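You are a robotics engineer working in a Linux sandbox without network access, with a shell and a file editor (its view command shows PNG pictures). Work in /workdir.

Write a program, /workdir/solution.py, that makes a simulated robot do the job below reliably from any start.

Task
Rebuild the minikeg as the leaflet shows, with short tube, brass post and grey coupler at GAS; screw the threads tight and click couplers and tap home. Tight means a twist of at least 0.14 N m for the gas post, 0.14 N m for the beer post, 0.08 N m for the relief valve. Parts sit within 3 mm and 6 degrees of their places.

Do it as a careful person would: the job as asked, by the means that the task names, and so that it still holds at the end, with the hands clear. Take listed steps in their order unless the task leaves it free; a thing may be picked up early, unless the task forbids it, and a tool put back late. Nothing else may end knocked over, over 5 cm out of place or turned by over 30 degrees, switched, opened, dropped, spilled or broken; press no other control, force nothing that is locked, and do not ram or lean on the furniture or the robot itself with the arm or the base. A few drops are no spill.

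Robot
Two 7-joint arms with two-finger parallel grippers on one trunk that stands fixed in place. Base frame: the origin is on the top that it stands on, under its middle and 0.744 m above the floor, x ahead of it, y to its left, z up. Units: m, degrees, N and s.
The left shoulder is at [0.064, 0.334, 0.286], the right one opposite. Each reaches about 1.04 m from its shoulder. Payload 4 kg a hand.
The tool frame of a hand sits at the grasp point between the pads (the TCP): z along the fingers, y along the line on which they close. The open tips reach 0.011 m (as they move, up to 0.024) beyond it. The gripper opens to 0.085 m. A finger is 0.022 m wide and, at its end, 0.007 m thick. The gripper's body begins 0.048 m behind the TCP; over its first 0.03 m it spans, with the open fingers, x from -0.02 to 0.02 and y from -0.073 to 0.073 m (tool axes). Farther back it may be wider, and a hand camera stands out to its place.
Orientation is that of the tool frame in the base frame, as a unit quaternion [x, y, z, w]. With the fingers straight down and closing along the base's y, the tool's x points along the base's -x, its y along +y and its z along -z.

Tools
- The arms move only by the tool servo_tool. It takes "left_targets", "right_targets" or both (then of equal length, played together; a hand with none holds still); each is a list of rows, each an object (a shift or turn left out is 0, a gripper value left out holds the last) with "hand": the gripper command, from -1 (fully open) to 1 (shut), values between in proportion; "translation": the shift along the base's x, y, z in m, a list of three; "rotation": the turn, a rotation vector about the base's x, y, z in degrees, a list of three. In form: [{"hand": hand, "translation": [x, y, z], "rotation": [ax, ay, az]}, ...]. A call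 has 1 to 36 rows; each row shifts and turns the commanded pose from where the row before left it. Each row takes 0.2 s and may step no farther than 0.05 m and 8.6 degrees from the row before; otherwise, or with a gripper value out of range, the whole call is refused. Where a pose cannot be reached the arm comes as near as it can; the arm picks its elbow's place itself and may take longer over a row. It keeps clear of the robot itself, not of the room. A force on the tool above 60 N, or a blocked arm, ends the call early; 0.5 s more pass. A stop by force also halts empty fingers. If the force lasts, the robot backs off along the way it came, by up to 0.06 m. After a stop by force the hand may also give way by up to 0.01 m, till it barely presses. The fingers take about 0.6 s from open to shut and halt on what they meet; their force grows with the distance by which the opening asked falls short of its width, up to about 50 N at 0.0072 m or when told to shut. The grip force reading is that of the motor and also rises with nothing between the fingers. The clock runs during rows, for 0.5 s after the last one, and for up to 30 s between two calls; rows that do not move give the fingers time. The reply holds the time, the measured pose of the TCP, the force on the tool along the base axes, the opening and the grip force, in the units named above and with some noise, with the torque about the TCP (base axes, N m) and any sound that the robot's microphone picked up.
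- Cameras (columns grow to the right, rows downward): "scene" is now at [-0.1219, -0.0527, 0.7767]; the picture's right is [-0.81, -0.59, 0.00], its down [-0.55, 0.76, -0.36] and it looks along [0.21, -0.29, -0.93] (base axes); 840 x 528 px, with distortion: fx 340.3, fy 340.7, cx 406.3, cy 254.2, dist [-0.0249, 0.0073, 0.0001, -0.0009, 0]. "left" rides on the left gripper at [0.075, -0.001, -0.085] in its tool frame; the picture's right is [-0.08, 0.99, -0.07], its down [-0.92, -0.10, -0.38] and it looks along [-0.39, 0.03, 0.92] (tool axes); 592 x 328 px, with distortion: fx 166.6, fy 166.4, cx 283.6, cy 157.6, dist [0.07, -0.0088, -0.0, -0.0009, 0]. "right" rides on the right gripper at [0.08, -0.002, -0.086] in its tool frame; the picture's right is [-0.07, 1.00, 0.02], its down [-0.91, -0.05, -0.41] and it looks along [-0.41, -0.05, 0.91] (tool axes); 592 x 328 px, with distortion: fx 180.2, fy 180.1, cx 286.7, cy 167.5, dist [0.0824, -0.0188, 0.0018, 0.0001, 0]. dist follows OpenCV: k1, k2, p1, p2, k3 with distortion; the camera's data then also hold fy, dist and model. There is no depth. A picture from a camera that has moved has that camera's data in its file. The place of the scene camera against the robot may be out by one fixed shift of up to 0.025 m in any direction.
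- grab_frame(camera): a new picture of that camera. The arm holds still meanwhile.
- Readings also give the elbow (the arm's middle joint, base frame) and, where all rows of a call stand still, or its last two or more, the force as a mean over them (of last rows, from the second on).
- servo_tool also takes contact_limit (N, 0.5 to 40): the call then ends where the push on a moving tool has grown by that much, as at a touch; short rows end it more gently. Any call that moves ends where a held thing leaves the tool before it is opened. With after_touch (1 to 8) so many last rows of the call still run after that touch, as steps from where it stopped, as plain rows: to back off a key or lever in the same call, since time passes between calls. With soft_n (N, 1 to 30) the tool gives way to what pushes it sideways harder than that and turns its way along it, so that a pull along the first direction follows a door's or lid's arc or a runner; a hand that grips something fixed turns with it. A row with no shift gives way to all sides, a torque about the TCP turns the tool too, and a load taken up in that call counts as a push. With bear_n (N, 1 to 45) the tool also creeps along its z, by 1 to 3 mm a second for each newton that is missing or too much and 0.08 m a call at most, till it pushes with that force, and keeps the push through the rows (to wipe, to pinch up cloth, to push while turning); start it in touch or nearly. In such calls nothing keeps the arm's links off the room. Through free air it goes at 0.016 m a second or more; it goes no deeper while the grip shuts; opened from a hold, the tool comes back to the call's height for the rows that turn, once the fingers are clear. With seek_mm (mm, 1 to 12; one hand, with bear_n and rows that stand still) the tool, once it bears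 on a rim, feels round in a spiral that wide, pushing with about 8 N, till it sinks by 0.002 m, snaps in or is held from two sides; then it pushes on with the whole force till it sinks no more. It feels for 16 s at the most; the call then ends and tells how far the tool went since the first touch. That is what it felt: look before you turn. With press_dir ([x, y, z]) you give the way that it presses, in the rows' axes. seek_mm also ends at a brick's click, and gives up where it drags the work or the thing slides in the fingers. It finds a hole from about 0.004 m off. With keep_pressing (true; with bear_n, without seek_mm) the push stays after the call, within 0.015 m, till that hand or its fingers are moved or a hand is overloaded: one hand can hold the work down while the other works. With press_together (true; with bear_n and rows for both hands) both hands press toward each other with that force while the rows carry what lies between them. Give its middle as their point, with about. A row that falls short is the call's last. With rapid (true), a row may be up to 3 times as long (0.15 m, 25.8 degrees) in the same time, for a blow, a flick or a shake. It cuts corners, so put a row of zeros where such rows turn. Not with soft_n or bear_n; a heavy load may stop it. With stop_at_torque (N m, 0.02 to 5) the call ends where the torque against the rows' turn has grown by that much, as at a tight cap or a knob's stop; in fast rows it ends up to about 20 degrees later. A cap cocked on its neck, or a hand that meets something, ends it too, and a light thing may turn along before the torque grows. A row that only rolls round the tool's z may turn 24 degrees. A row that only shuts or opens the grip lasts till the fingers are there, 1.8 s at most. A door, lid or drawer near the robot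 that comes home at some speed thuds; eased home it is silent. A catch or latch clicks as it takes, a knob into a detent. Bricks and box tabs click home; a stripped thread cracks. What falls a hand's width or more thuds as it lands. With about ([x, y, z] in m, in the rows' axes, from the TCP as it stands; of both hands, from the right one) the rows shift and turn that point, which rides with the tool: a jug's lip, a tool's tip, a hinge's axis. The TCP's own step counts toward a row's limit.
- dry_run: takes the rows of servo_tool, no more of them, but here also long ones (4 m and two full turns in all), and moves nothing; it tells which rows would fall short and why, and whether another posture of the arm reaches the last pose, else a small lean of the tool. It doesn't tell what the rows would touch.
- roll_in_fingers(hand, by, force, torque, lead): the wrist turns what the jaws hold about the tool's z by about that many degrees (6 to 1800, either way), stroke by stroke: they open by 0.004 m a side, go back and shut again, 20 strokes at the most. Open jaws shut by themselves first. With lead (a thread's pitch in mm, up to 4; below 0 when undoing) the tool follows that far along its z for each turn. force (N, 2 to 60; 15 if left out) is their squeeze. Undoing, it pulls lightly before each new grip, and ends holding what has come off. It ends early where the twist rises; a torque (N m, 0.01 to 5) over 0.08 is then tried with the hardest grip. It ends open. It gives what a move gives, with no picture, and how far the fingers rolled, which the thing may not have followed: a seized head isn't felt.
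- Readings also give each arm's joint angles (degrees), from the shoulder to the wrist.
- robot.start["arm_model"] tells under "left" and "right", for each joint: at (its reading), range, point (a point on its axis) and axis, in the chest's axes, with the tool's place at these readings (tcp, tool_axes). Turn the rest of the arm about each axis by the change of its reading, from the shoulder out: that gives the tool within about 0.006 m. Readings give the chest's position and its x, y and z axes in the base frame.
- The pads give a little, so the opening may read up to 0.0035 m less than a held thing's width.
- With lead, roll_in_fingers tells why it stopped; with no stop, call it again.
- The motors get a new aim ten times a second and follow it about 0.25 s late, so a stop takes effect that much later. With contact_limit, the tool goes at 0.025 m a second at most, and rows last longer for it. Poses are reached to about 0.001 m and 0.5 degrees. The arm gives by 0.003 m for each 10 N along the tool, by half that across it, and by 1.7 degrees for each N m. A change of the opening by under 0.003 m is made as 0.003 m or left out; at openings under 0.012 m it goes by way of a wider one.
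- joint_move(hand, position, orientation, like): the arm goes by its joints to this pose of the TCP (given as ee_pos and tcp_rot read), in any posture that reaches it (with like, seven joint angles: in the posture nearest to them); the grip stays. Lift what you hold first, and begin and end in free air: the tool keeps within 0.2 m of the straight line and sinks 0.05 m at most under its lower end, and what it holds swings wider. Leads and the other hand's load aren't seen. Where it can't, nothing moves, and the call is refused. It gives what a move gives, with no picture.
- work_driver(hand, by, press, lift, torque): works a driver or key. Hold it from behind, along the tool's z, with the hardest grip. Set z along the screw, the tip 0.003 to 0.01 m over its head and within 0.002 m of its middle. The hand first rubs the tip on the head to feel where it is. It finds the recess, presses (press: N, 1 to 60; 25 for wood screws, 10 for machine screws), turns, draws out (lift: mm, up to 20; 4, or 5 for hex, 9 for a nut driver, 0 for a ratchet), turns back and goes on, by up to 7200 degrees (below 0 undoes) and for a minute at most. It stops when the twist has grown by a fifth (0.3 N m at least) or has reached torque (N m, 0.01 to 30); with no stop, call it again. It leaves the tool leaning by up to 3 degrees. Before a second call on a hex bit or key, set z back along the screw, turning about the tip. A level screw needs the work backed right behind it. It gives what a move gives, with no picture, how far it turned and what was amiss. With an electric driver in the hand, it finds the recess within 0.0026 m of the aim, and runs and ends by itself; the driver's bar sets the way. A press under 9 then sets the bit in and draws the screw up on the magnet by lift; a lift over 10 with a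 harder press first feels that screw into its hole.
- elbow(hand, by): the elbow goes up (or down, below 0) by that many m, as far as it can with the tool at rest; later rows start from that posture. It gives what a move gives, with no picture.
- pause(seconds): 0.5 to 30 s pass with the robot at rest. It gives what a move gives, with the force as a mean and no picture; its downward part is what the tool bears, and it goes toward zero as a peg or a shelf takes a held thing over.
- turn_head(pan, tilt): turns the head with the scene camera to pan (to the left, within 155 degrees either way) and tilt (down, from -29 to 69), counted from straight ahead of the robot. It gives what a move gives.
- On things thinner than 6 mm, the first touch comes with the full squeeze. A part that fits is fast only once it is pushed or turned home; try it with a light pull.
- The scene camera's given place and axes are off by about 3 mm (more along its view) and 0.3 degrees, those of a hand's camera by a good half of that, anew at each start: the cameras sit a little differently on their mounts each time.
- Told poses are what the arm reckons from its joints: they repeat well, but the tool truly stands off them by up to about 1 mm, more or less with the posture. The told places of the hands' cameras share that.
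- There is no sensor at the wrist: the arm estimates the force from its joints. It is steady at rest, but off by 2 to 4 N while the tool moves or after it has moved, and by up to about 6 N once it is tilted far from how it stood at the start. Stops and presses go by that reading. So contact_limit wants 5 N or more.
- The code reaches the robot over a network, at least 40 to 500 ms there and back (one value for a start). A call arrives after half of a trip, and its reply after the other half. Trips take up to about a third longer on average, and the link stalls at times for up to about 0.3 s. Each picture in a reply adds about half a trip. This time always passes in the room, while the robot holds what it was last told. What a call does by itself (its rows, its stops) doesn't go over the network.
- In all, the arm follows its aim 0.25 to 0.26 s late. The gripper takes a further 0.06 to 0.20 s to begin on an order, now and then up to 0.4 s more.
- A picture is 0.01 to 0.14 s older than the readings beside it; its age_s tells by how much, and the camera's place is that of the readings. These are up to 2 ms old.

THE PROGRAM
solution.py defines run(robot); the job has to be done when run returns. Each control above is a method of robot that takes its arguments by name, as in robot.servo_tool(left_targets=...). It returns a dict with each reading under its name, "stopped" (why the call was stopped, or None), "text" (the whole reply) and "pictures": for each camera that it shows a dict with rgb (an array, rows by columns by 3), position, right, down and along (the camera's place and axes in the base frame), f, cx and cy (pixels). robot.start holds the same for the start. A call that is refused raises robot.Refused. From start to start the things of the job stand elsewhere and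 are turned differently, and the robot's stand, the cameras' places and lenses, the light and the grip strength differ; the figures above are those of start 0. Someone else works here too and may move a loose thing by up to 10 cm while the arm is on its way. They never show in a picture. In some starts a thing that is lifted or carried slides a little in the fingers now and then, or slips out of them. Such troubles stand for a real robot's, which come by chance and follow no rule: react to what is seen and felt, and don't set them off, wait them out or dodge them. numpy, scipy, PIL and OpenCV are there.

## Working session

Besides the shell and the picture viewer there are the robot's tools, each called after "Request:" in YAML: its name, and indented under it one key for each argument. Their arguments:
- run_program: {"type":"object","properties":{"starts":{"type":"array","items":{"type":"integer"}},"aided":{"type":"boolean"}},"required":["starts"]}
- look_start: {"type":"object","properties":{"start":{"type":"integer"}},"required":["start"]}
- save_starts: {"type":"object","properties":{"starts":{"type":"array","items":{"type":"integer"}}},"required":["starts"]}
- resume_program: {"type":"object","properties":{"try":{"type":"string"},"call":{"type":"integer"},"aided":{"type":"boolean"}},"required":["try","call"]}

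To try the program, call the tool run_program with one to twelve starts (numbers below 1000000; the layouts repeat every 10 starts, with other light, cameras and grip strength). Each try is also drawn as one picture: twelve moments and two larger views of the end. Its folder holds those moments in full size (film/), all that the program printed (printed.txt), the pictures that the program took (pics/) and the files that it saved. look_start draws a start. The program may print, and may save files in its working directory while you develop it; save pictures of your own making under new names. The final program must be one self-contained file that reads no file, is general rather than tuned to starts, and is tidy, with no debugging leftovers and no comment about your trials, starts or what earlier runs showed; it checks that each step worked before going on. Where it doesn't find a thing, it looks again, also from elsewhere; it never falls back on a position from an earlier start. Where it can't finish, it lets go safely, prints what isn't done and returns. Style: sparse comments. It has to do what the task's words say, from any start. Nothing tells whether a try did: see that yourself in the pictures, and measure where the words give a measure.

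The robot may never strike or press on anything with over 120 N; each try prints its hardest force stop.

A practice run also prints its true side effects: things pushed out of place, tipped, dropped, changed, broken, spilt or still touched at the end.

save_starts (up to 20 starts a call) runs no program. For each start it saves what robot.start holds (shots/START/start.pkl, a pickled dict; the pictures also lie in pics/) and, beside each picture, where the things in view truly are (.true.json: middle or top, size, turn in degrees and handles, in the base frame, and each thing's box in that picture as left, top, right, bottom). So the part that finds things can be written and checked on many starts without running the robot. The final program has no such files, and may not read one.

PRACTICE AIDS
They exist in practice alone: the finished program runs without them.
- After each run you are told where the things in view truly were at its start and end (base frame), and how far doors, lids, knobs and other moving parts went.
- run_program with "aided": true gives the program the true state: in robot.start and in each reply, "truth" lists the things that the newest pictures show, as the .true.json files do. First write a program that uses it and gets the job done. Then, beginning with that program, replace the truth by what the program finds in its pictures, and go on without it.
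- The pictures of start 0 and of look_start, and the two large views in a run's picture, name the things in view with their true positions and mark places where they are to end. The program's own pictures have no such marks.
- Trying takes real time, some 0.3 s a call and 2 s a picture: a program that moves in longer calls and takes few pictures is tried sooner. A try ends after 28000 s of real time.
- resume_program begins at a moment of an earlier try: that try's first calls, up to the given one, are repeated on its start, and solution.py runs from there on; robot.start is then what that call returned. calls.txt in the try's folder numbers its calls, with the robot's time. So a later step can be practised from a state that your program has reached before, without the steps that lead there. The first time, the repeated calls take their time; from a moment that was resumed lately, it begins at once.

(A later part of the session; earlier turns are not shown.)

```bash
cd /workdir && cat src/50_scene.py src/55_match.py
```

```text
# ---------------------------------------------------------------- what is known of the room

@dataclass(eq=False)
class Part:
    """A part of the kit: its pose, how deep it stands in a hole, and how well the pictures bear it out."""
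    kind: str
    T: np.ndarray
    buried: float = 0.0
    share: float = 0.0
    evidence: float = 0.0
    yellow: float = 0.0

    @cached_property
    def solids(self):
        if self.lying and self.kind in HIGHLIGHTS:
            return HIGHLIGHTS[self.kind]
        return SHAPES[self.kind] + [Solid([(-1, 17), (self.buried / MM, 17)], 'hole', weight=0)] * bool(self.buried)

    @property
    def lying(self):
        return abs(self.T[2, 2]) < 0.8

    @property
    def sprawls(self):
        return self.lying and self.kind == 'long tube'

    @property
    def middle(self):
        return apply(self.T, [0, 0, LENGTH[self.kind] / 2])

    @property
    def spine(self):
        return apply(self.T, np.outer(np.linspace(0.1, 0.9, 5), LENGTH[self.kind] * UP))

    @property
    def foot(self):
        """Height of the lowest point."""
        return min(apply(self.T, s.corners)[:, 2].min() for s in SHAPES[self.kind] if s.paint != 'hole')

    def obstacles(self, margin=0.0):
        return rods(SHAPES[self.kind], self.T, margin)


@dataclass(frozen=True)
class Seat:
    """Where a part goes. The heights are those of its foot in the keg's frame (mm): clear of what it
    goes over, on the rim if it misses, resting loose in the seat, and home."""
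    kind: str
    port: str
    clear: float
    rim: float
    rests: float
    home: float
    turn: float = 0.0

    def at(self, scene, height, turn=0.0):
        return scene.keg @ pose(PORTS[self.port] + height * MM * UP) @ spin('z', self.turn + turn)


STEPS = [Seat('relief valve', 'lid', 153.4, 153.4, 149.8, 144.5),
         Seat('short tube', 'GAS', 153.4, 153.4, 112, 112), Seat('long tube', 'BEER', 153.4, 153.4, 29, 29),
         Seat('poppet', 'GAS', 156.2, 156.2, 148.7, 148.7), Seat('poppet', 'BEER', 156.2, 156.2, 148.7, 148.7),
         Seat('gas post', 'GAS', 190, 153.4, 149, 143), Seat('beer post', 'BEER', 190, 153.4, 149, 143),
         Seat('gas coupler', 'GAS', 191, 191, 174.4, 173, 90), Seat('beer coupler', 'BEER', 191, 191, 174.4, 173),
         Seat('tap', 'BEER', 215, 215, 202, 200.6, -90)]
TWISTS = {'relief valve': 0.12, 'gas post': 0.2, 'beer post': 0.2}
PUSH_FITS = ('gas coupler', 'beer coupler', 'tap')


class Scene:
    """The furniture, the loose parts, and for each filled seat its part's pose in the keg's frame."""

    def __init__(self):
        self.table_z = 0.0
        self.table = self.leaflet = self.keg = None
        self.blocks, self.loose, self.fitted, self.unknown = [], [], {}, []

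    def inside_table(self, points):
        """How far the points lie inside the table's edges."""
        return (TABLE / 2 - np.abs(apply(inverse(self.table), points)[..., :2])).min(-1)

    def fill(self, seat, T):
        self.fitted[seat] = inverse(self.keg) @ T

    def empty_seats(self):
        return [seat for seat in STEPS if seat not in self.fitted]

    def below(self, seat):
        """The filled seats at a seat's port."""
        return [other for other in self.fitted if other.port == seat.port]

    def unsecured(self):
        """The seats whose parts merely rest there, with nothing over them."""
        topmost = [seat for seat in self.fitted if seat.home == seat.rests and seat == self.below(seat)[-1]]
        return [seat for seat in topmost if not any(self.is_over(part, seat) for part in self.loose)]

    def is_over(self, part, seat):
        return flat_distance(part.middle, seat.at(self, 0)[:3, 3]) < 0.01

    def fitted_parts(self, skip=()):
        return [Part(seat.kind, self.keg @ T) for seat, T in self.fitted.items() if seat not in skip]

    def keg_solids(self):
        return KEG + [solid.moved(T) for seat, T in self.fitted.items() for solid in SHAPES[seat.kind]]

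    def furniture(self):
        found = list(self.blocks)
        if self.leaflet is not None:
            found += [Obstacle(self.leaflet @ pose([-0.077, 0, 0.132]) @ spin('y', -30), np.array([0.01, 0.22, 0.162])),
                      Obstacle(self.leaflet @ pose([-0.15, 0, 0.1]), np.array([0.05, 0.222, 0.1]))]
        if self.keg is not None:
            found.append(column(self.keg[:3, 3], KEG_RADIUS, 0.14))
        return found

    def obstacles(self, skip=()):
        found = self.furniture() + self.unknown
        if self.keg is not None:
            found += [column(apply(self.keg, place), 9 * MM, (BOSS_TOP - 0.5) * MM) for place in PORTS.values()] + rods(BAIL, self.keg, 0)
        if self.leaflet is not None:
            back = np.sign(self.table[:3, 0] @ -self.leaflet[:3, 0])
            found.append(Obstacle(self.table @ pose([back * (TABLE[0] / 2 + 0.48), 0, 0]), np.array([0.5, 2, 2])))
        return found + [o for part in self.loose + self.fitted_parts(skip) if part not in skip for o in part.obstacles(1.5 * MM)]

    def bodies(self):
        """The solids and poses of the table, the blocks and the keg."""
        slab = Obstacle(raised(self.table, -MM), np.array([*TABLE / 2, MM]))
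        return [([box(-b.half / MM, b.half / MM)], b.T) for b in [slab] + self.blocks] + [(KEG + BAIL, self.keg)]

    def ground(self, point):
        """The spot under a point on the table, on a block or on the keg."""
        tops = [o.T[2, 3] + o.half[2] for o in self.blocks + [column(self.keg[:3, 3], 0.085, KEG_TOP)]
                if o.distance(np.array([*point[:2], o.T[2, 3]])) < 0]
        return np.array([*point[:2], max([self.table_z] + [top for top in tops if top < point[2]])])

    def pushed(self, part, shift):
        """Where a part comes to rest after a level push; a little farther on if it goes over an edge."""
        start, end = self.ground(part.middle), self.ground(part.middle + shift)
        return replace(part, T=pose(end - start + 0.25 * (start[2] - end[2]) * unit(shift)) @ part.T)


SWEEP_RANGE = 0.38


def sight_angle(picture, tool):
    """Degrees between the tool's z and the middle of the free part of a hand camera's picture."""
    along = tool[:3, :3].T @ picture['along']
    upper_edge = np.degrees(np.arctan2(-along[0], along[2]) - np.arctan(picture['cy'] / picture['f']))
    return max((upper_edge + 33) / 2, 10)


class Eyes:
    """Takes pictures, and moves a hand to where its camera sees a point."""

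    def __init__(self, link, arms, planner):
        self.link, self.arms, self.planner, self.scene = link, arms, planner, planner.scene
        start = link.robot.start['pictures']
        self.mount = {arm: apply(inverse(arm.tool), start[arm.name]['position']) for arm in arms}
        self.sight = {arm: sight_angle(start[arm.name], arm.tool) for arm in arms}
        self.frame = {arm: View(start[arm.name], arm.tool) for arm in arms}
        for arm in arms:
            self.frame[arm].mask(finger_boxes(arm.tool, arm.opening), 0)

    def picture(self, camera):
        return self.link.call('grab_frame', camera=camera)['pictures'][camera]

    def from_head(self, pan):
        self.link.call('turn_head', pan=pan, tilt=66)
        view = View(self.picture('scene'))
        view.mask(MAST[:3] + [o for arm in self.arms for o in arm.limbs()], 0)
        return view

    def from_hand(self, arm, level):
        """A picture of things at that height."""
        view = View(self.picture(arm.name), arm.tool)
        view.T = arm.tool @ arm.camera_fix @ inverse(arm.tool) @ view.T
        robot = finger_boxes(arm.tool, arm.opening) + arm.limbs()[:2] + self.planner.other(arm).limbs() + MAST[:3]
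        load = Part(arm.load.kind, arm.tool @ arm.load.T).obstacles(2 * MM) if arm.load else []
        view.mask(robot + load + self.scene.furniture(), level)
        view.arm = arm
        return view

    def park(self, arm):
        if np.linalg.norm(arm.tool[:3, 3] - arm.rest) > 0.02:
            ways = self.planner.approaches(arm, [from_above(arm.rest, a) for a in range(0, 360, 30)], arm.opening, 0, arm.load)
            if not any(self.planner.travel(arm, way.hover) for way in ways[:4]):
                raise Trouble(f'no way to rest the {arm.name} arm')

    def go(self, ways):
        """Takes the first of the ways to whose hover a path leads."""
        for way in ways[:4]:
            self.park(self.planner.other(way.arm))
            with suppress(Refusal):
                if self.planner.travel(way.arm, way.hover):
                    return way
        raise Trouble('no clear path')

    def fixtures(self):
        return self.scene.furniture() + MAST[:3] + [column(arm.base, 0.05, 0.33) for arm in self.arms]

    def viewpoints(self, arm, point, distance, slant, unlike, fussy):
        """Ways to poses from which a hand camera sees a point, slant degrees off the vertical.
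        Unless fussy, the point may lie to one side in the picture, and the view may be more like the others."""
        goals, around = [], point + disc(0.021, 0.02)
        screens = [o for o in self.fixtures() if o.distance(point) > 0.003]
        for direction, aside in product(range(0, 360, 30), (0,) if fussy else (0, -22, 22)):
            T = from_above([0, 0, 0], direction) @ spin('y', min(self.sight[arm] - slant, 0))
            eye = point - distance * (T @ spin('y', -self.sight[arm]) @ spin('x', aside))[:3, 2]
            blocked = any((o.hides(eye, around) & (o.distance(around) >= min(o.distance(point), 0.02))).any() for o in screens)
            if not blocked and all(degrees_between(eye - point, view.eye - point) > (22 if fussy else 12) for view in unlike):
                goals.append(pose(eye - T[:3, :3] @ self.mount[arm]) @ T)
        return self.planner.approaches(arm, goals, arm.opening, 0, arm.load)

    def look(self, point, distance, slant, arms=None, unlike=()):
        """A picture of a point from about that distance, unlike the views given."""
        point = np.asarray(point, float)
        tiers = (0, slant), (0.035, slant), (0.035, 15), (0.04, 25), (0.08, 25), (0.08, 40), (0.15, 25), (0.15, 45), (0.25, 45)
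        for farther, angle in tiers:
            ways = [w for arm in arms or self.arms for w in self.viewpoints(arm, point, distance + farther, angle, unlike, farther < 0.04)]
            with suppress(Trouble):
                way = self.go(sorted(ways, key=lambda w: w.cost + 0.7 * flat_distance(w.arm.tool[:3, 3], point)))
                return self.from_hand(way.arm, point[2])
        raise Trouble('no viewpoint in reach')

    def sweep(self, centre, radius, views=(), least=5):
        """Pictures that, with those given, show the table round a place twice over."""
        scene, views, fixtures = self.scene, list(views), self.fixtures()
        points = disc(radius, 0.03) + [*centre[:2], scene.table_z + 0.01]
        points = points[(scene.inside_table(points) > 0.01) & np.all([o.distance(points) > 0.012 for o in fixtures], 0)]
        stations = [from_above(spot + [*centre[:2], scene.table_z + 0.19], a) for spot in disc(radius + 0.1, 0.1) for a in range(0, 360, 60)]
        options = []
        for arm in self.arms:
            for way in self.planner.approaches(arm, stations, arm.opening, 0, arm.load):
                seen = self.frame[arm].shows(apply(self.frame[arm].tool @ inverse(way.goal), points), SWEEP_RANGE)
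                for fixture in fixtures:
                    seen[seen] = ~fixture.hides(apply(way.goal, self.mount[arm]), points[seen])
                options.append((way, seen))
        times = sum((view.shows(points, SWEEP_RANGE) for view in views), np.zeros(len(points)))
        while True:
            wanted = np.maximum(2 - times, 0) ** 2
            options = [(way, seen) for way, seen in options if wanted @ seen >= least]
            if not options:
                return views
            options.sort(key=lambda option: wanted @ option[1] / (1.5 + option[0].cost + self.effort(option[0])))
            way, seen = options.pop()
            try:
                self.go([way])
                views.append(self.from_hand(way.arm, scene.table_z))
                times += np.maximum(views[-1].shows(points, SWEEP_RANGE), 0.5 * seen)
            except Trouble:
                options = [option for option in options if option[0].arm is not way.arm or np.abs(option[0].hover - way.hover)[:4].max() > 0.5]

    def handiest(self, goals, opening, lift):
        """The ways of both arms to some tool poses, the handiest first."""
        ways = [way for arm in self.arms for way in self.planner.approaches(arm, goals, opening, lift)]
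        return sorted(ways, key=lambda way: way.cost + self.effort(way) + degrees_between(way.goal[:3, 2], -UP) / 15)

    def effort(self, way):
        """Roughly, the radians that the arms have to turn for a way."""
        other = self.planner.other(way.arm)
        return np.abs(way.hover - way.arm.joints).max() + 3 * np.linalg.norm(other.tool[:3, 3] - other.rest)


# ---------------------------------------------------------------- telling parts from pictures

# For each paint, a mix of the logarithms of red, green and blue, and how much it at least exceeds that of the surroundings.
PAINTS = {'red': ([1, -1, 0], 0.4), 'blue': ([-1, 0, 1], 0.4), 'brass': ([0, 1, -1], 0.22), 'steel': ([0, -1, 1], -0.22),
          'black': ([-1 / 3] * 3, 0.3), 'grey': ([1 / 3] * 3, -0.3)}
SURE, FOUND, GONE = 0.5, 0.34, 0.22
PERCH = 0.05


def tint(views, part, paint):
    """Logarithm of the colour of the part's solids of that paint, against that of the surroundings."""
    points = part.middle + disc(0.06, 0.01)
    around = np.vstack([sample(view.rgb, view.project(points[view.shows(points)])) for view in views] + [[110, 110, 110]])
    return np.log((colour(views, part.solids, part.T, paint) + 5) / (np.median(around, axis=0) + 5))


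def paint_margin(views, part, paint):
    """By how much the part's solids of that paint look the part; below zero if they do not."""
    mix, least = PAINTS[paint]
    return tint(views, part, paint) @ mix - least


def polish(views, part, shift, rise):
    """The part with its pose fitted to the edges, and with the evidence for it."""
    about = pose(part.middle) @ spin('z', heading(part.T[:3, 2]))
    start = inverse(about) @ part.T
    lean = 2 if part.sprawls and len(views) > 1 else 1e-3

    def place(x):
        return about @ pose(x[:3]) @ spin('z', x[3]) @ spin('y', x[4]) @ start
    T = place(refine([(view, part.solids, place) for view in views], [shift, shift, rise + lean * MM, 6, lean], (3, 2, 1.5, 1.2)))
    share, length = support(views, part.solids, T)
    paints = {solid.paint for solid in part.solids} & set(PAINTS)
    off_colour = sum(np.clip(0.075 - paint_margin(views, replace(part, T=T), paint) / 2, 0, 0.15) for paint in paints)
    yellow = tint(views, replace(part, T=T), part.solids[0].paint) @ PAINTS['brass'][0]
    return replace(part, T=T, share=share - off_colour / 2, evidence=length * (share - off_colour - 0.25), yellow=yellow)


def stances(kinds, spot, depth=0.0):
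    """The ways in which parts can rest on a spot, or stand in a hole that deep; each with the range of turns to try."""
    if depth:
        sinks = {kind: min(SINKS[kind], depth) for kind in kinds if kind in SINKS}
        return [(Part(kind, pose(spot - sink * UP), sink), 360 * (kind == 'tap')) for kind, sink in sinks.items()]
    return [(Part(kind, pose(spot + [end, 0, 0]) @ resting(kind, tilt, roll)), period)
            for kind in kinds for tilt, roll, period in RESTS[kind] for end in ((-0.055, 0, 0.055) if kind == 'long tube' and tilt else (0,))]


def leanings(spot, props):
    """The ways in which the long tube can lean from a spot on to one of the props."""
    found = []
    for tilt in np.r_[40:85:5, 95:145:5]:
        T = pose([0.055 * np.sin(np.radians(tilt)) * np.sign(90 - tilt), 0, 0]) @ resting('long tube', tilt, 0)
        parts = [Part('long tube', pose(spot) @ spin('z', yaw) @ T) for yaw in range(0, 360, 12)]
        spines = np.array([part.spine for part in parts])
        propped = np.abs(np.min([prop.distance(spines) for prop in props], (0, 2)) - 6 * MM) < 0.01
        found += [(part, 12) for part, near in zip(parts, propped | np.roll(propped, -1)) if near]
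    return found


def turned_tries(views, part, pivot, yaws, shifts):
    """The part at each of these turns with its best shift, the highest vote first."""
    tries = [best_shift(views, part.solids, pose(pivot) @ spin('z', yaw) @ pose(-pivot) @ part.T, shifts) for yaw in yaws]
    return [(vote, replace(part, T=T)) for vote, T in sorted(tries, key=lambda t: -t[0])]


def recognise(views, options, spot, radius, possible):
    """The likeliest of the possible poses, within a radius of a spot, of parts in the stances given."""
    pixel = 1 / max(view.scale(spot) for view in views)
    guesses = []
    for part, period in options:
        step = np.clip(np.degrees(8 * pixel / LENGTH[part.kind]), 4, 12)
        tries = turned_tries(views, part, spot, np.arange(0, max(period, 1), step), disc(radius, 1.8 * pixel))
        unlike = [t for t in tries if np.linalg.norm(turn_between(t[1].T, tries[0][1].T)) > 0.6]
        for _, rough in tries[:2] + unlike[:1]:
            yaws = step * np.linspace(-0.5, 0.5, 5 if period else 1)
            guesses += turned_tries(views, rough, rough.middle, yaws, disc(3 * pixel, 0.7 * pixel))[:1]
    guesses = sorted((guess for guess in guesses if possible(guess[1])), key=lambda guess: -guess[0])
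    rise = 2 * MM if radius > PERCH else 0.5 * MM
    return sorted((polish(views, part, 2 * MM, rise) for _, part in guesses[:10]), key=lambda part: -part.evidence)


def by_its_ends(views, part):
    """The long tube, slid along its line and turned end for end till its flange and its foot meet edges."""
    shifts = (disc(2 * MM, MM)[:, None] + np.outer(np.arange(-40, 40, 0.7) * MM, part.T[:3, 2])).reshape(-1, 3)
    both_ways = part.T, part.T @ pose(LENGTH[part.kind] * UP) @ spin('x', 180)
    return replace(part, T=max((best_shift(views, TUBE_ENDS, T, shifts) for T in both_ways), key=lambda found: found[0])[1])


def in_doubt(guesses):
    """Whether another kind of part, or one that points another way, explains the pictures almost as well."""
    best = guesses[0]
    return any(other.evidence > 0.8 * best.evidence and (other.kind != best.kind or degrees_between(other.T[:3, 2], best.T[:3, 2]) > 30)
               for other in guesses)
```

```bash
cd /workdir && cat src/56_room.py
```

```text
# ---------------------------------------------------------------- finding the big things

def level_grid(centre, half, step):
    """Level grid of points round a centre; its first index runs along x."""
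    xs, ys = (np.arange(-h, h, step) for h in half)
    return np.stack(np.meshgrid(xs, ys, [0.0], indexing='ij'), -1)[:, :, 0] + centre


def shifted(image, cells):
    """The image as it reads so many cells farther along both axes."""
    return cv2.warpAffine(image, np.float32([[1, 0, -cells[1]], [0, 1, -cells[0]]]), image.shape[::-1], flags=cv2.INTER_NEAREST)


def peaks(score, apart, count):
    """Indices of the highest local maxima."""
    tops = np.argwhere((score == cv2.dilate(score, np.ones((2 * apart + 1,) * 2))) & (score > 0))
    return [tuple(top) for top in tops[np.argsort(-score[tuple(tops.T)])[:count]]]


def best_poses(grid, yaws, score_at, apart, count):
    """The poses on a grid with the highest scores, where score_at(yaw) scores the whole grid."""
    best, best_yaw = np.full(grid.shape[:2], -np.inf, np.float32), np.zeros(grid.shape[:2])
    for yaw in yaws:
        score = score_at(yaw)
        best_yaw[score > best] = yaw
        best = np.maximum(best, score)
    return [(best[i], pose(grid[i]) @ spin('z', best_yaw[i])) for i in peaks(best, apart, count)]


def line_maps(views, grid, within=np.inf):
    """For each of BINS directions, the evidence that a level edge runs that way through each point of the grid."""
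    total, count = np.zeros((BINS,) + grid.shape[:2], np.float32), np.zeros(grid.shape[:2], np.float32)
    for view in views:
        seen = view.shows(grid, within)
        uv = view.project(grid[seen])
        along_x, along_y = (view.project(grid[seen] + 1e-4 * axis) - uv for axis in np.eye(3)[:2])
        for plane, angle in zip(total, np.arange(BINS) * np.pi / BINS):
            plane[seen] += view.votes(uv, (np.cos(angle) * along_x + np.sin(angle) * along_y)[:, ::-1] * [1, -1])
        count += seen
    return total / (count + 0.5)


def line_score(maps, step, lines, yaw):
    """Evidence, in metres of edge, for level lines given by their ends, turned by yaw and put at each grid point."""
    total = np.zeros(maps.shape[1:], np.float32)
    for ends in lines:
        a, b = np.array(ends) @ spin('z', yaw)[:2, :2].T
        length = np.linalg.norm(b - a)
        shares = (np.arange(int(20 * np.sqrt(length))) + 0.5) / int(20 * np.sqrt(length))
        plane = maps[int(round(heading(b - a) * BINS / 180)) % BINS]
        for share in shares:
            total += shifted(plane, (a + share * (b - a)) / step) * np.float32(length / len(shares))
    return total


def rectangle(size):
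    corners = np.array([[1, 1], [-1, 1], [-1, -1], [1, -1]]) * size[:2] / 2
    return list(zip(corners, np.roll(corners, 1, 0)))


def fit_level(views, solids, T, spread, reaches=(4, 3, 2, 1.5, 1.2)):
    """Pose of an upright body fitted to the edges; spread is that of its x, y, z and turn."""
    def place(x):
        return pose(x[:3]) @ T @ spin('z', x[3])
    return place(refine([(view, solids, place) for view in views], spread, reaches))


def likeliest(views, options, *fitting):
    """Options (solids, pose), fitted and sorted by their evidence; each comes with its share of outline on edges."""
    rated = []
    for solids, T in options:
        T = fit_level(views, solids, T, *fitting)
        share, length = support(views, solids, T)
        rated.append((np.sqrt(length) * (share - 0.2), share, solids, T))
    return [option[1:] for option in sorted(rated, key=lambda option: -option[0])]


def find_keg(view, solids, near, half, height_spread):
    """The keg within half (x, y) of a place: the share of its outline that lies on edges, and its pose."""
    step = 0.003
    grid = level_grid(near + KEG_TOP * UP, half, step)
    maps = line_maps([view], grid)
    angles = np.arange(2 * BINS) * np.pi / BINS
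    rims = [sum(shifted(maps[i % BINS], radius / step * np.array([np.sin(a), -np.cos(a)])) for i, a in enumerate(angles))
            for radius in np.arange(0.078, 0.0901, 0.002)]
    bodies = [(KEG_BODY, pose(grid[i] - KEG_TOP * UP)) for i in peaks(np.max(rims, axis=0), 2, 6)]
    options = []
    for _, _, T in likeliest([view], bodies, [0.01, 0.01, height_spread, 0.01], (6, 4, 3, 2, 1.5))[:3]:
        turned = [best_shift([view], solids[len(KEG_BODY):], T @ spin('z', yaw), disc(0.005, 0.0015)) for yaw in range(0, 360, 4)]
        T = max(turned, key=lambda option: option[0])[1]
        options += [(solids, T), (solids, T @ spin('z', 180))]

    def gas_is_redder(T):
        red, blue = (np.log(colour([view], solids, T, paint) + 10) for paint in ('red', 'blue'))
        return np.tanh(10 * (red - blue) @ [1, 0, -1])
    found = [(share, T) for share, _, T in likeliest([view], options, [0.005, 0.005, height_spread, 2])]
    return max(found, key=lambda option: option[0] + 0.05 * gas_is_redder(option[1]), default=(0, None))


def find_table(views, scene, standing):
    """The table that has the keg about halfway along it and carries these spots too."""
    step = 0.004
    grid = level_grid([0.2, 0, scene.table_z], (0.9, 1.2), step)
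    bounds = [(spot, TABLE / 2 + 0.02) for spot in standing] + [(scene.keg[:3, 3], [TABLE[0] / 2 - KEG_RADIUS, 0.15])]
    maps = np.array([cv2.dilate(plane, np.ones((3, 3))) for plane in line_maps(views, grid)])

    def score_at(yaw):
        carried = [np.abs((spot - grid)[..., :2] @ spin('z', yaw)[:2, :2]) < half for spot, half in bounds]
        return line_score(maps, step, rectangle(TABLE), yaw) * np.all(carried, axis=(0, 3))
    solids = [box([*-TABLE * 500, -0.1], [*TABLE * 500, 0])]
    options = [(solids, T) for _, T in best_poses(grid, np.arange(-15, 15.1, 0.5), score_at, 4, 8)]
    return likeliest(views, options, [0.005, 0.005, 0.0001, 0.5])[0][2]


def find_leaflet(views, scene):
    step = 0.004
    grid = level_grid(scene.table[:3, 3], (0.5, 0.8), step)
    back, _, height = apply(spin('y', -30), [0, 0, 0.305])
    foot, top = line_maps(views, grid), line_maps(views, grid + height * UP)
    plate, on_table = np.array([0.193, 0.42]), scene.inside_table(grid) > 0.15

    def score_at(yaw):
        ridge = line_score(top, step, [[(back, -0.21), (back, 0.21)]], yaw)
        return (line_score(foot, step, np.array(rectangle(plate)) - [plate[0] / 2, 0], yaw) + cv2.dilate(ridge, np.ones((3, 3)))) * on_table
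    yaws = [heading(scene.table[:3, 0]) + side + turn for side in (0, 180) for turn in np.arange(-10, 10.1, 1)]
    options = []
    for _, T in best_poses(grid, yaws, score_at, 2, 12):
        slid = [T @ pose([0, y, 0]) for y in np.arange(-0.06, 0.061, 0.004)]
        options.append((LEAFLET, max(slid, key=lambda T: best_shift(views, LEAFLET, T, disc(0.005, 0.004))[0])))
    return likeliest(views, options, [0.005, 0.005, 0.0001, 1])[0][::2]


def find_blocks(views, scene):
    """The blocks in which parts may stand."""
    step = 0.0025
    grid = level_grid(scene.table[:3, 3], (0.45, 0.75), step)
    on_table = scene.inside_table(grid) > 0.03
    maps = {height: line_maps(views, grid + height * UP, 0.45) for height in set(BLOCKS[:, 2])}
    options = []
    for size in BLOCKS:
        solids = [box([*-size[:2] * 500, 0], [*size[:2] * 500, size[2] * 1000])]
        poses = best_poses(grid, range(0, 180, 2), lambda yaw: line_score(maps[size[2]], step, rectangle(size), yaw) * on_table, 4, 5)
        options += [(solids, T) for _, T in poses]
    blocks = []
    for share, solids, T in likeliest(views, options, [0.004, 0.004, 0.0005, 1.5]):
        half = np.ptp(solids[0].corners, axis=0) / 2
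        spine = apply(T, np.linspace([-0.09, 0, 0.01], [0.09, 0, 0.01], 7))
        if share > 0.3 and all(block.distance(spine).min() > half[1] for block in blocks):
            blocks.append(Obstacle(raised(T, half[2]), half))
    return blocks[:2]


def busy_spots(views, scene, fixtures):
    """Places on the table, off the fixtures, where edges of all directions crowd in every view; the busiest first."""
    step = 0.003
    grid = level_grid([*scene.table[:2, 3], scene.table_z + 0.015], (0.8, 0.8), step)
    total, count = np.zeros((2,) + grid.shape[:2], np.float32)
    clear = (scene.inside_table(grid) > 0.008) & np.all([o.distance(grid) > 0.008 for o in fixtures], 0)
    for view in views:
        seen = clear.copy()
        seen[clear] = view.shows(grid[clear], 0.42)
        if seen.any():
            strength = view.tensor[..., :1] + view.tensor[..., 2:]
            width = 0.008 * view.focal[0] / (view.eye[2] - scene.table_z)
            xx, xy, yy = sample(blur(view.tensor / (strength + 150), width), view.project(grid[seen])).T
            corners = (xx + yy) / 2 - 0.8 * np.hypot((xx - yy) / 2, xy) + 0.004
            total[seen] += np.log(np.maximum(corners / np.median(corners), 1))
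            count += seen
    score = blur(total / (count + 1), 0.008 / step)
    return [(score[i], grid[i] - 0.015 * UP) for i in peaks(score, 5, 40) if score[i] > 0.3]
```

```bash
cd /workdir && cat src/60_survey.py
```

```text
# ---------------------------------------------------------------- looking round

BUSY = 1.15


@dataclass(eq=False)
class Site:
    """Where a part may be: within a radius of a spot, in a hole that deep, or in a seat; and how likely that is."""
    spot: np.ndarray
    radius: float
    promise: float
    depth: float = 0.0
    seat: Seat = None

    @property
    def wide(self):
        return self.radius > 0.1

    def obstacle(self, kinds):
        if self.wide:
            return column(self.spot, self.radius, 0.05)
        height = max(LENGTH[part.kind] - part.buried for part, _ in stances([*kinds, 'poppet'], self.spot, self.depth))
        return column(self.spot, max(self.radius, 0.045), height)


class Survey:
    """Finds the keg, the furniture and the parts, and finds them again when they have moved."""

    def __init__(self, eyes):
        self.eyes, self.arms, self.planner, self.scene = eyes, eyes.arms, eyes.planner, eyes.scene
        self.leads, self.barren, self.sweeps_left = [], [], 2

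    def room(self):
        eyes, scene = self.eyes, self.scene
        behind = Obstacle(pose([-0.7, 0, 0]), np.array([0.5, 2, 2]))
        scene.unknown = [behind, column([0, 0, 0], 2, 0.26)]
        for arm in self.arms:
            eyes.park(arm)
        overviews = [eyes.from_head(pan) for pan in (-50, 50, 0)]
        sightings = [find_keg(view, KEG, np.array([0.3, 0, 0]), (0.5, 0.9), 0.015) for view in overviews]
        share, rough = max(sightings, key=lambda sighting: sighting[0])
        for spot in np.array([[0.3, -0.3, 0], [0.3, 0, 0], [0.3, 0.3, 0], [0.3, -0.6, 0], [0.3, 0.6, 0]]):
            if share < 0.42:
                share, rough = find_keg(eyes.look(spot + KEG_TOP * UP, 0.3, 15), KEG, spot, (0.35, 0.35), 0.01)
        if share < 0.42:
            raise Impasse('the keg is not in sight')
        scene.keg = raised(rough, -rough[2, 3])
        scene.unknown = [behind] + [Obstacle(pose(scene.keg[:3, 3]) @ spin('z', turn) @ pose([1.2, 0, 0]), np.array([1, 2, 0.28]))
                                    for turn in range(0, 360, 90)]
        views = self.calibrate()
        for view, (share, T) in zip(overviews, sightings):
            view.T = pose((scene.keg - (T if share > 0.42 else rough))[:3, 3]) @ view.T
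        for view in views + overviews:
            view.mask(scene.furniture(), scene.table_z)
        for _ in range(4):
            scene.table = find_table(views + overviews, scene, [arm.base for arm in self.arms])
            share, leaflet = find_leaflet(views + overviews, scene)
            if share > 0.45:
                break
            views.append(eyes.look(scene.keg[:3, 3], 0.45, 25, unlike=views[-2:]))
        else:
            raise Impasse('the leaflet is not in sight')
        scene.leaflet = leaflet
        scene.unknown = [column([0, 0, scene.table_z], 2, 0.135)]
        views = eyes.sweep(scene.keg[:3, 3], 0.53, views, 12)
        scene.blocks = find_blocks(views, scene)
        self.leads = self.holes() + self.busy_sites(views, Site(scene.keg[:3, 3], 0.51, 0))
        self.search()

    def calibrate(self):
        """Fits the keg's pose and the true places of the hands' cameras to views from all round and to a touch."""
        scene, views, poses = self.scene, [], []
        for arm in self.arms:
            taken = []
            for slant in (15, 15, 35, 35):
                try:
                    taken.append(self.eyes.look(scene.keg[:3, 3] + 0.16 * UP, 0.18, slant, [arm], taken))
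                except Trouble:
                    continue
                share, T = find_keg(taken[-1], KEG, scene.keg[:3, 3], (0.16, 0.16), 0.01)
                if share > 0.4:
                    views.append(taken[-1])
                    poses.append(T)
        if len(views) < 3:
            raise Trouble('the hands do not see the keg')
        scene.keg = min(poses, key=lambda T: sum(np.abs(T - other).sum() for other in poses)).copy()
        scene.keg[:3, 3] = np.median([T[:3, 3] for T in poses], axis=0)

        def keg(x):
            return pose(x[:3]) @ scene.keg @ spin('z', x[3])

        def fix(x, arm):
            return pose(*x[4:].reshape(2, 2, 3)[self.arms.index(arm)])

        def adjust(height_spread):
            sights = [(v, KEG_PORTS, lambda x, v=v: v.tool @ inverse(v.tool @ fix(x, v.arm)) @ keg(x)) for v in views]
            return refine(sights, [0.005, 0.005, height_spread, 1] + [0.003] * 12, (6, 5, 4, 3, 2, 1.5, 1.2, 1.2))
        scene.keg = keg(adjust(0.01))
        felt = self.touch([apply(scene.keg, PORTS[name] + BOSS_TOP * MM * UP) for name in ('GAS', 'BEER')])
        if np.isinf(felt):
            raise Trouble('the keg is not where it was seen')
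        scene.keg[2, 3] = felt - BOSS_TOP * MM
        x = adjust(0.1 * MM)
        scene.keg, scene.table_z = keg(x), keg(x)[2, 3]
        for view in views:
            view.arm.camera_fix = fix(x, view.arm)
            view.T = view.tool @ view.arm.camera_fix @ inverse(view.tool) @ view.T
        return views

    def touch(self, tops):
        """Height felt with shut fingers about one of some points; minus infinity if nothing is there."""
        goals = [from_above(top + (tip_reach(0) + 7 * MM) * UP, a) for top in tops for a in range(0, 360, 30)]
        way = self.eyes.go(self.eyes.handiest(goals, WIDE, 0.025))
        arm = way.arm
        arm.set_opening(0)
        height = arm.tool[2, 3] - tip_reach(0) if arm.feel(way.goal) and arm.lower(15 * MM) else -np.inf
        arm.rise(0.035)
        arm.set_opening(WIDE)
        return height

    def needed(self):
        """The kinds of parts that must be lying about."""
        accounted = [*self.scene.fitted] + [arm.load for arm in self.arms if arm.load]
        return Counter(seat.kind for seat in STEPS) - Counter(thing.kind for thing in accounted)

    def missing(self):
        return list((self.needed() - Counter(part.kind for part in self.scene.loose)).elements())

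    def note(self, part):
        """Adds a loose part; of too many alike, the least certain is dropped. Of two posts, the yellower is the brass one."""
        loose = self.scene.loose
        loose.append(part)
        kinds = POSTS if part.kind in POSTS else [part.kind]
        alike = sorted((other for other in loose if other.kind in kinds), key=lambda other: (other.share < SURE, -other.evidence))
        if len(alike) > sum(self.needed()[kind] for kind in kinds):
            loose.remove(alike.pop())
        if len(alike) == len(kinds) == 2:
            for other, kind in zip(sorted(alike, key=lambda other: -other.yellow), POSTS):
                loose[loose.index(other)] = replace(other, kind=kind)

    def holes(self):
        return [Site(apply(block.T, [x, 0, block.half[2]]), 0.005, 2 if block.half[2] > 0.015 else 0.2, 2 * block.half[2] - 4 * MM)
                for block in self.scene.blocks if block.half[1] > block.half[2] for x in (-0.062, 0, 0.062)]

    def busy_sites(self, views, area):
        """The spots in an area that look as if a part lay there, and a few that might."""
        scene = self.scene
        known = [o for part in scene.loose if part.share > SURE for o in part.obstacles(5 * MM)]
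        for view in views:
            view.mask(scene.furniture() + known, scene.table_z)
        spots = busy_spots(views, scene, scene.blocks + [arm.plate for arm in self.arms] + known)
        sites = [Site(spot, 0.028, min(score, BUSY)) for score, spot in spots if flat_distance(spot, area.spot) < area.radius + 0.04
                 and not (area.promise and any(np.linalg.norm(spot - other) < 0.02 for other in self.barren))]
        return sites[:min(sum(site.promise == BUSY for site in sites), len(self.missing())) + 3]

    def perches(self):
        """Where a part may be other than on the table: in a hole, on a block or the keg, or in its seat."""
        scene = self.scene
        tops = [Site(apply(block.T, block.half * UP), 0.095, 0) for block in scene.blocks] + [Site(apply(scene.keg, KEG_TOP * UP), 0.085, 0)]
        return self.holes() + tops + [Site(seat.at(scene, seat.rests)[:3, 3], 0.004, 0, seat=seat) for seat in scene.empty_seats()[:1]]

    def lose(self, spot):
        """Notes that a part has gone astray near a spot."""
        for site in self.perches():
            apart = max(flat_distance(site.spot, spot) - site.radius, site.radius / 10)
            if apart < 0.03 + site.radius:
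                self.leads.append(replace(site, promise=BUSY - 0.002 - apart))
        spot = np.array([*spot[:2], self.scene.table_z])
        self.leads += [Site(spot, 0.16, BUSY - 0.02), Site(spot, 0.32, 0.9)]

    def search(self):
        """Follows the leads, the likeliest first and the whole table last, till all parts are accounted for."""
        scene = self.scene
        site = Site(scene.table[:3, 3], 0.8, 0)
        self.leads += [site] * (self.sweeps_left > 0)
        sought = self.missing()
        try:
            while self.leads:
                unsure = [part.kind for part in scene.loose if part.share < SURE and part.kind in sought]
                site = max(self.leads, key=lambda lead: lead.promise - 0.01 * flat_distance(lead.spot, site.spot))
                if not (kinds := self.missing() + unsure * int(site.promise > 0.95)):
                    break
                scene.unknown = [lead.obstacle(kinds) for lead in self.leads if lead.promise or len(self.leads) == 1]
                self.leads.remove(site)
                with suppress(Trouble):
                    self.follow(site, kinds)
        finally:
            self.leads, self.barren, scene.unknown = [], [], []

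    def resurvey(self, site):
        """Pictures of the whole table, in which the blocks are found afresh."""
        scene, blocks = self.scene, self.scene.blocks
        self.sweeps_left -= 1
        scene.blocks, scene.unknown = [], scene.unknown + blocks
        try:
            views = self.eyes.sweep(site.spot, site.radius, least=10)
            blocks = max(find_blocks(views, scene), blocks, key=len)
        finally:
            scene.blocks = blocks
        for view in views:
            view.mask(blocks, scene.table_z)
        self.leads += [replace(perch, promise=0.8) for perch in self.perches()]
        return views

    def follow(self, site, kinds):
        scene = self.scene
        if site.wide:
            views = self.eyes.sweep(site.spot, site.radius) if site.promise else self.resurvey(site)
            self.review(views)
            self.leads += self.busy_sites(views, site)
        elif site.seat and site.seat.home == site.seat.rests:
            scene.unknown = []
            if site.seat.kind in self.missing() and self.feels_seated(site.seat):
                scene.fill(site.seat, site.seat.at(scene, site.seat.home))
        elif site.radius > PERCH or all(o.distance(site.spot + 0.012 * UP) > 0.01 for part in scene.loose for o in part.obstacles()):
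            if part := self.examine(site, kinds + [part.kind for part in scene.loose if not part.buried and site.promise == BUSY]):
                return self.note(part)
            self.barren.append(site.spot)
            if site.promise > BUSY and not site.depth:
                self.lose(site.spot)
            elif site.promise == BUSY:
                self.leads.append(Site(site.spot, 0.16, BUSY - 0.02))

    def examine(self, site, kinds):
        """The part, of one of these kinds, that close-ups show at a site."""
        scene, on_table = self.scene, site.spot[2] < self.scene.table_z + MM
        options, views = stances(sorted(set(kinds)), site.spot, site.depth), []
        aim, distance = site.spot + (0.03 if site.depth else 0.015) * UP, max(0.145, 2 * site.radius)
        known = [o for part in scene.loose + scene.fitted_parts() * (not site.seat) for o in part.obstacles(2 * MM)]
        solid = known + scene.furniture() if on_table else known
        if site.seat:
            options = [(part, period) for part, period in options if part.kind == site.seat.kind and part.T[2, 2] > 0.9]
        elif on_table and 'long tube' in kinds:
            options += leanings(site.spot, solid + [arm.plate for arm in self.arms])

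        def possible(part):
            borne = on_table or site.radius < PERCH or abs(scene.ground(part.middle)[2] - site.spot[2]) < 3 * MM
            return borne and all(o.distance(part.spine).min() > 0 for o in solid)
        found = None
        for slant in (15, 35, 35, 15) if options else ():
            try:
                views.append(self.eyes.look(aim, distance, slant, unlike=views))
            except Trouble:
                break
            views[-1].mask(known, site.spot[2])
            for body in scene.bodies():
                views[-1].erase(*body)
            if len(views) < 2:
                continue
            if not (guesses := recognise(views, options, site.spot, site.radius, possible)):
                return None
            best = guesses[0]
            latest, length = support(views[-1:], best.solids, best.T)
            share = min(best.share, latest + 0.1 if length > 20 else SURE)
            found = best if share > FOUND and best.evidence > 35 else None
            if share < GONE or found and share > SURE and not best.sprawls and not in_doubt(guesses):
                break
            if best.sprawls or site.radius > PERCH:
                aim, distance = best.middle + 5 * MM * UP, max(0.145, 1.5 * LENGTH[best.kind])
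        return by_its_ends(views, found) if found and found.sprawls else found

    def review(self, views):
        """Forgets the loose parts that the views show to be gone."""
        for part in list(self.scene.loose):
            near = [view for view in views if view.shows(part.middle[None], 0.25)[0]]
            if near:
                T = best_shift(near, part.solids, part.T, disc(3 * MM, MM))[1]
                share, length = support(near, part.solids, T)
                if share < GONE and length > 60:
                    self.doubt(part)

    def doubt(self, part):
        """Has a part looked for afresh, beginning where it was thought to be."""
        if part in self.scene.loose:
            self.scene.loose.remove(part)
        hole = [site for site in self.perches() if max(site.radius, flat_distance(site.spot, part.middle)) < 0.01]
        self.leads.append(replace(hole[0], promise=2) if hole else Site(self.scene.ground(part.middle), 0.02, 2))

    def confirm(self, arm, part):
        """Corrects a loose part's pose by a picture from the hand that is about to take it."""
        view = self.eyes.from_hand(arm, part.middle[2])
        self.review([view])
        if part not in self.scene.loose:
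            raise Trouble(f'the {part.kind} is no longer where it was')
        part.T = polish([view], replace(part, T=best_shift([view], part.solids, part.T, disc(3 * MM, 0.6 * MM))[1]), MM, 0.1 * MM).T

    def sight_keg(self, view):
        """Corrects the keg's pose by a picture; tells whether that shows the keg's top about there."""
        scene, solids = self.scene, self.scene.keg_solids()
        rough = best_shift([view], solids, scene.keg, disc(5 * MM, MM))[1]
        T = fit_level([view], solids, rough, [2 * MM, 2 * MM, 0.01 * MM, 0.5], (3, 2, 1.5, 1.2))
        share, length = support([view], solids, T)
        if share < 0.4 or length < 90 or view.eye[2] < scene.table_z + KEG_TOP + 0.045:
            return False
        scene.keg = T
        return True

    def follow_keg(self):
        """Finds the keg afresh, with the hand that holds a part if one does."""
        scene, views = self.scene, []
        for _ in range(3):
            views.append(self.eyes.look(scene.keg[:3, 3] + 0.16 * UP, 0.25, 25, [arm for arm in self.arms if arm.load], views))
            share, T = find_keg(views[-1], scene.keg_solids(), scene.keg[:3, 3], (0.16, 0.16), 0.01 * MM)
            if share > 0.38:
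                scene.keg = T
                return
        raise Trouble('the keg is not in sight')

    def look_at_keg(self, point, unlike):
        view = self.eyes.look(point, 0.17, 30, unlike=unlike)
        if not self.sight_keg(view):
            self.follow_keg()
        return view

    def shows_seated(self, view, seat):
        """Whether a picture shows a poppet's stem at its seat, or a tube's flange over the dark hole of its boss."""
        if seat.kind == 'poppet':
            stem = SHAPES['poppet'][1:2]
            vote, T = best_shift([view], stem, seat.at(self.scene, seat.home), disc(1.6 * MM, 0.5 * MM))
            return view.shows(apply(T, stem[0].corners)).mean() > 0.45 and vote > 0.17 * support([view], stem, T)[1]
        mouth = disc(8 * MM, 0.7 * MM)
        points, radii = apply(seat.at(self.scene, BOSS_TOP), mouth), np.linalg.norm(mouth, axis=1)
        light = sample(view.rgb, view.project(points)).mean(1)
        return view.shows(points).all() and np.percentile(light[radii < 4.5 * MM], 75) > 0.7 * np.median(light[radii > 6 * MM])

    def feels_seated(self, seat):
        top = apply(seat.at(self.scene, seat.home), LENGTH[seat.kind] * UP)
        return abs(self.touch([top]) - top[2] - MM) < 2.5 * MM

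    def is_seated(self, seat, views):
        """Whether an unsecured part is in its seat: by these pictures, else by closer ones, else by touch."""
        if any(self.shows_seated(view, seat) for view in views):
            return True
        closer = []
        for _ in range(2):
            closer.append(self.look_at_keg(seat.at(self.scene, 170)[:3, 3], closer))
            if self.shows_seated(closer[-1], seat):
                return True
        return self.feels_seated(seat)

    def audit(self, views=()):
        for seat in self.scene.unsecured():
            if not self.is_seated(seat, views):
                print(f'The {seat.kind} is missing from the {seat.port} port')
                del self.scene.fitted[seat]
                self.lose(seat.at(self.scene, 0)[:3, 3])

    def spout_error(self, seat):
        """Degrees by which a fitted part is turned from its place."""
        views = []
        for _ in range(2):
            views.append(self.look_at_keg(seat.at(self.scene, seat.home + 30)[:3, 3], views))
        part = Part(seat.kind, seat.at(self.scene, seat.home))
        part = turned_tries(views, part, part.middle, range(0, 360, 4), disc(2 * MM, 0.7 * MM))[0][1]
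        return heading((inverse(seat.at(self.scene, 0)) @ part.T)[:3, 0])

    def sag(self, arm):
        """How much farther out along its axis than thought the hand's camera shows what the hand holds."""
        view, T = View(self.eyes.picture(arm.name)), arm.tool @ inverse(arm.camera_fix) @ arm.load.T
        half, tip = arm.opening / 2 / MM, tip_reach(arm.opening) / MM
        pads = [box([-11, y - 4, tip - 45], [11, y + 4, tip], place=inverse(arm.load.T), weight=0) for y in (-half - 4, half + 4)]
        solids = SHAPES[arm.load.kind] + pads
        rough = best_shift([view], solids, T, np.outer(np.arange(-4, 12, 0.4) * MM, -T[:3, 2]))[1]
        fine = refine([(view, solids, lambda x: rough @ pose(x * UP))], [MM], (2, 1.5, 1.2))[0]
        return -(inverse(T) @ rough)[2, 3] - fine
```

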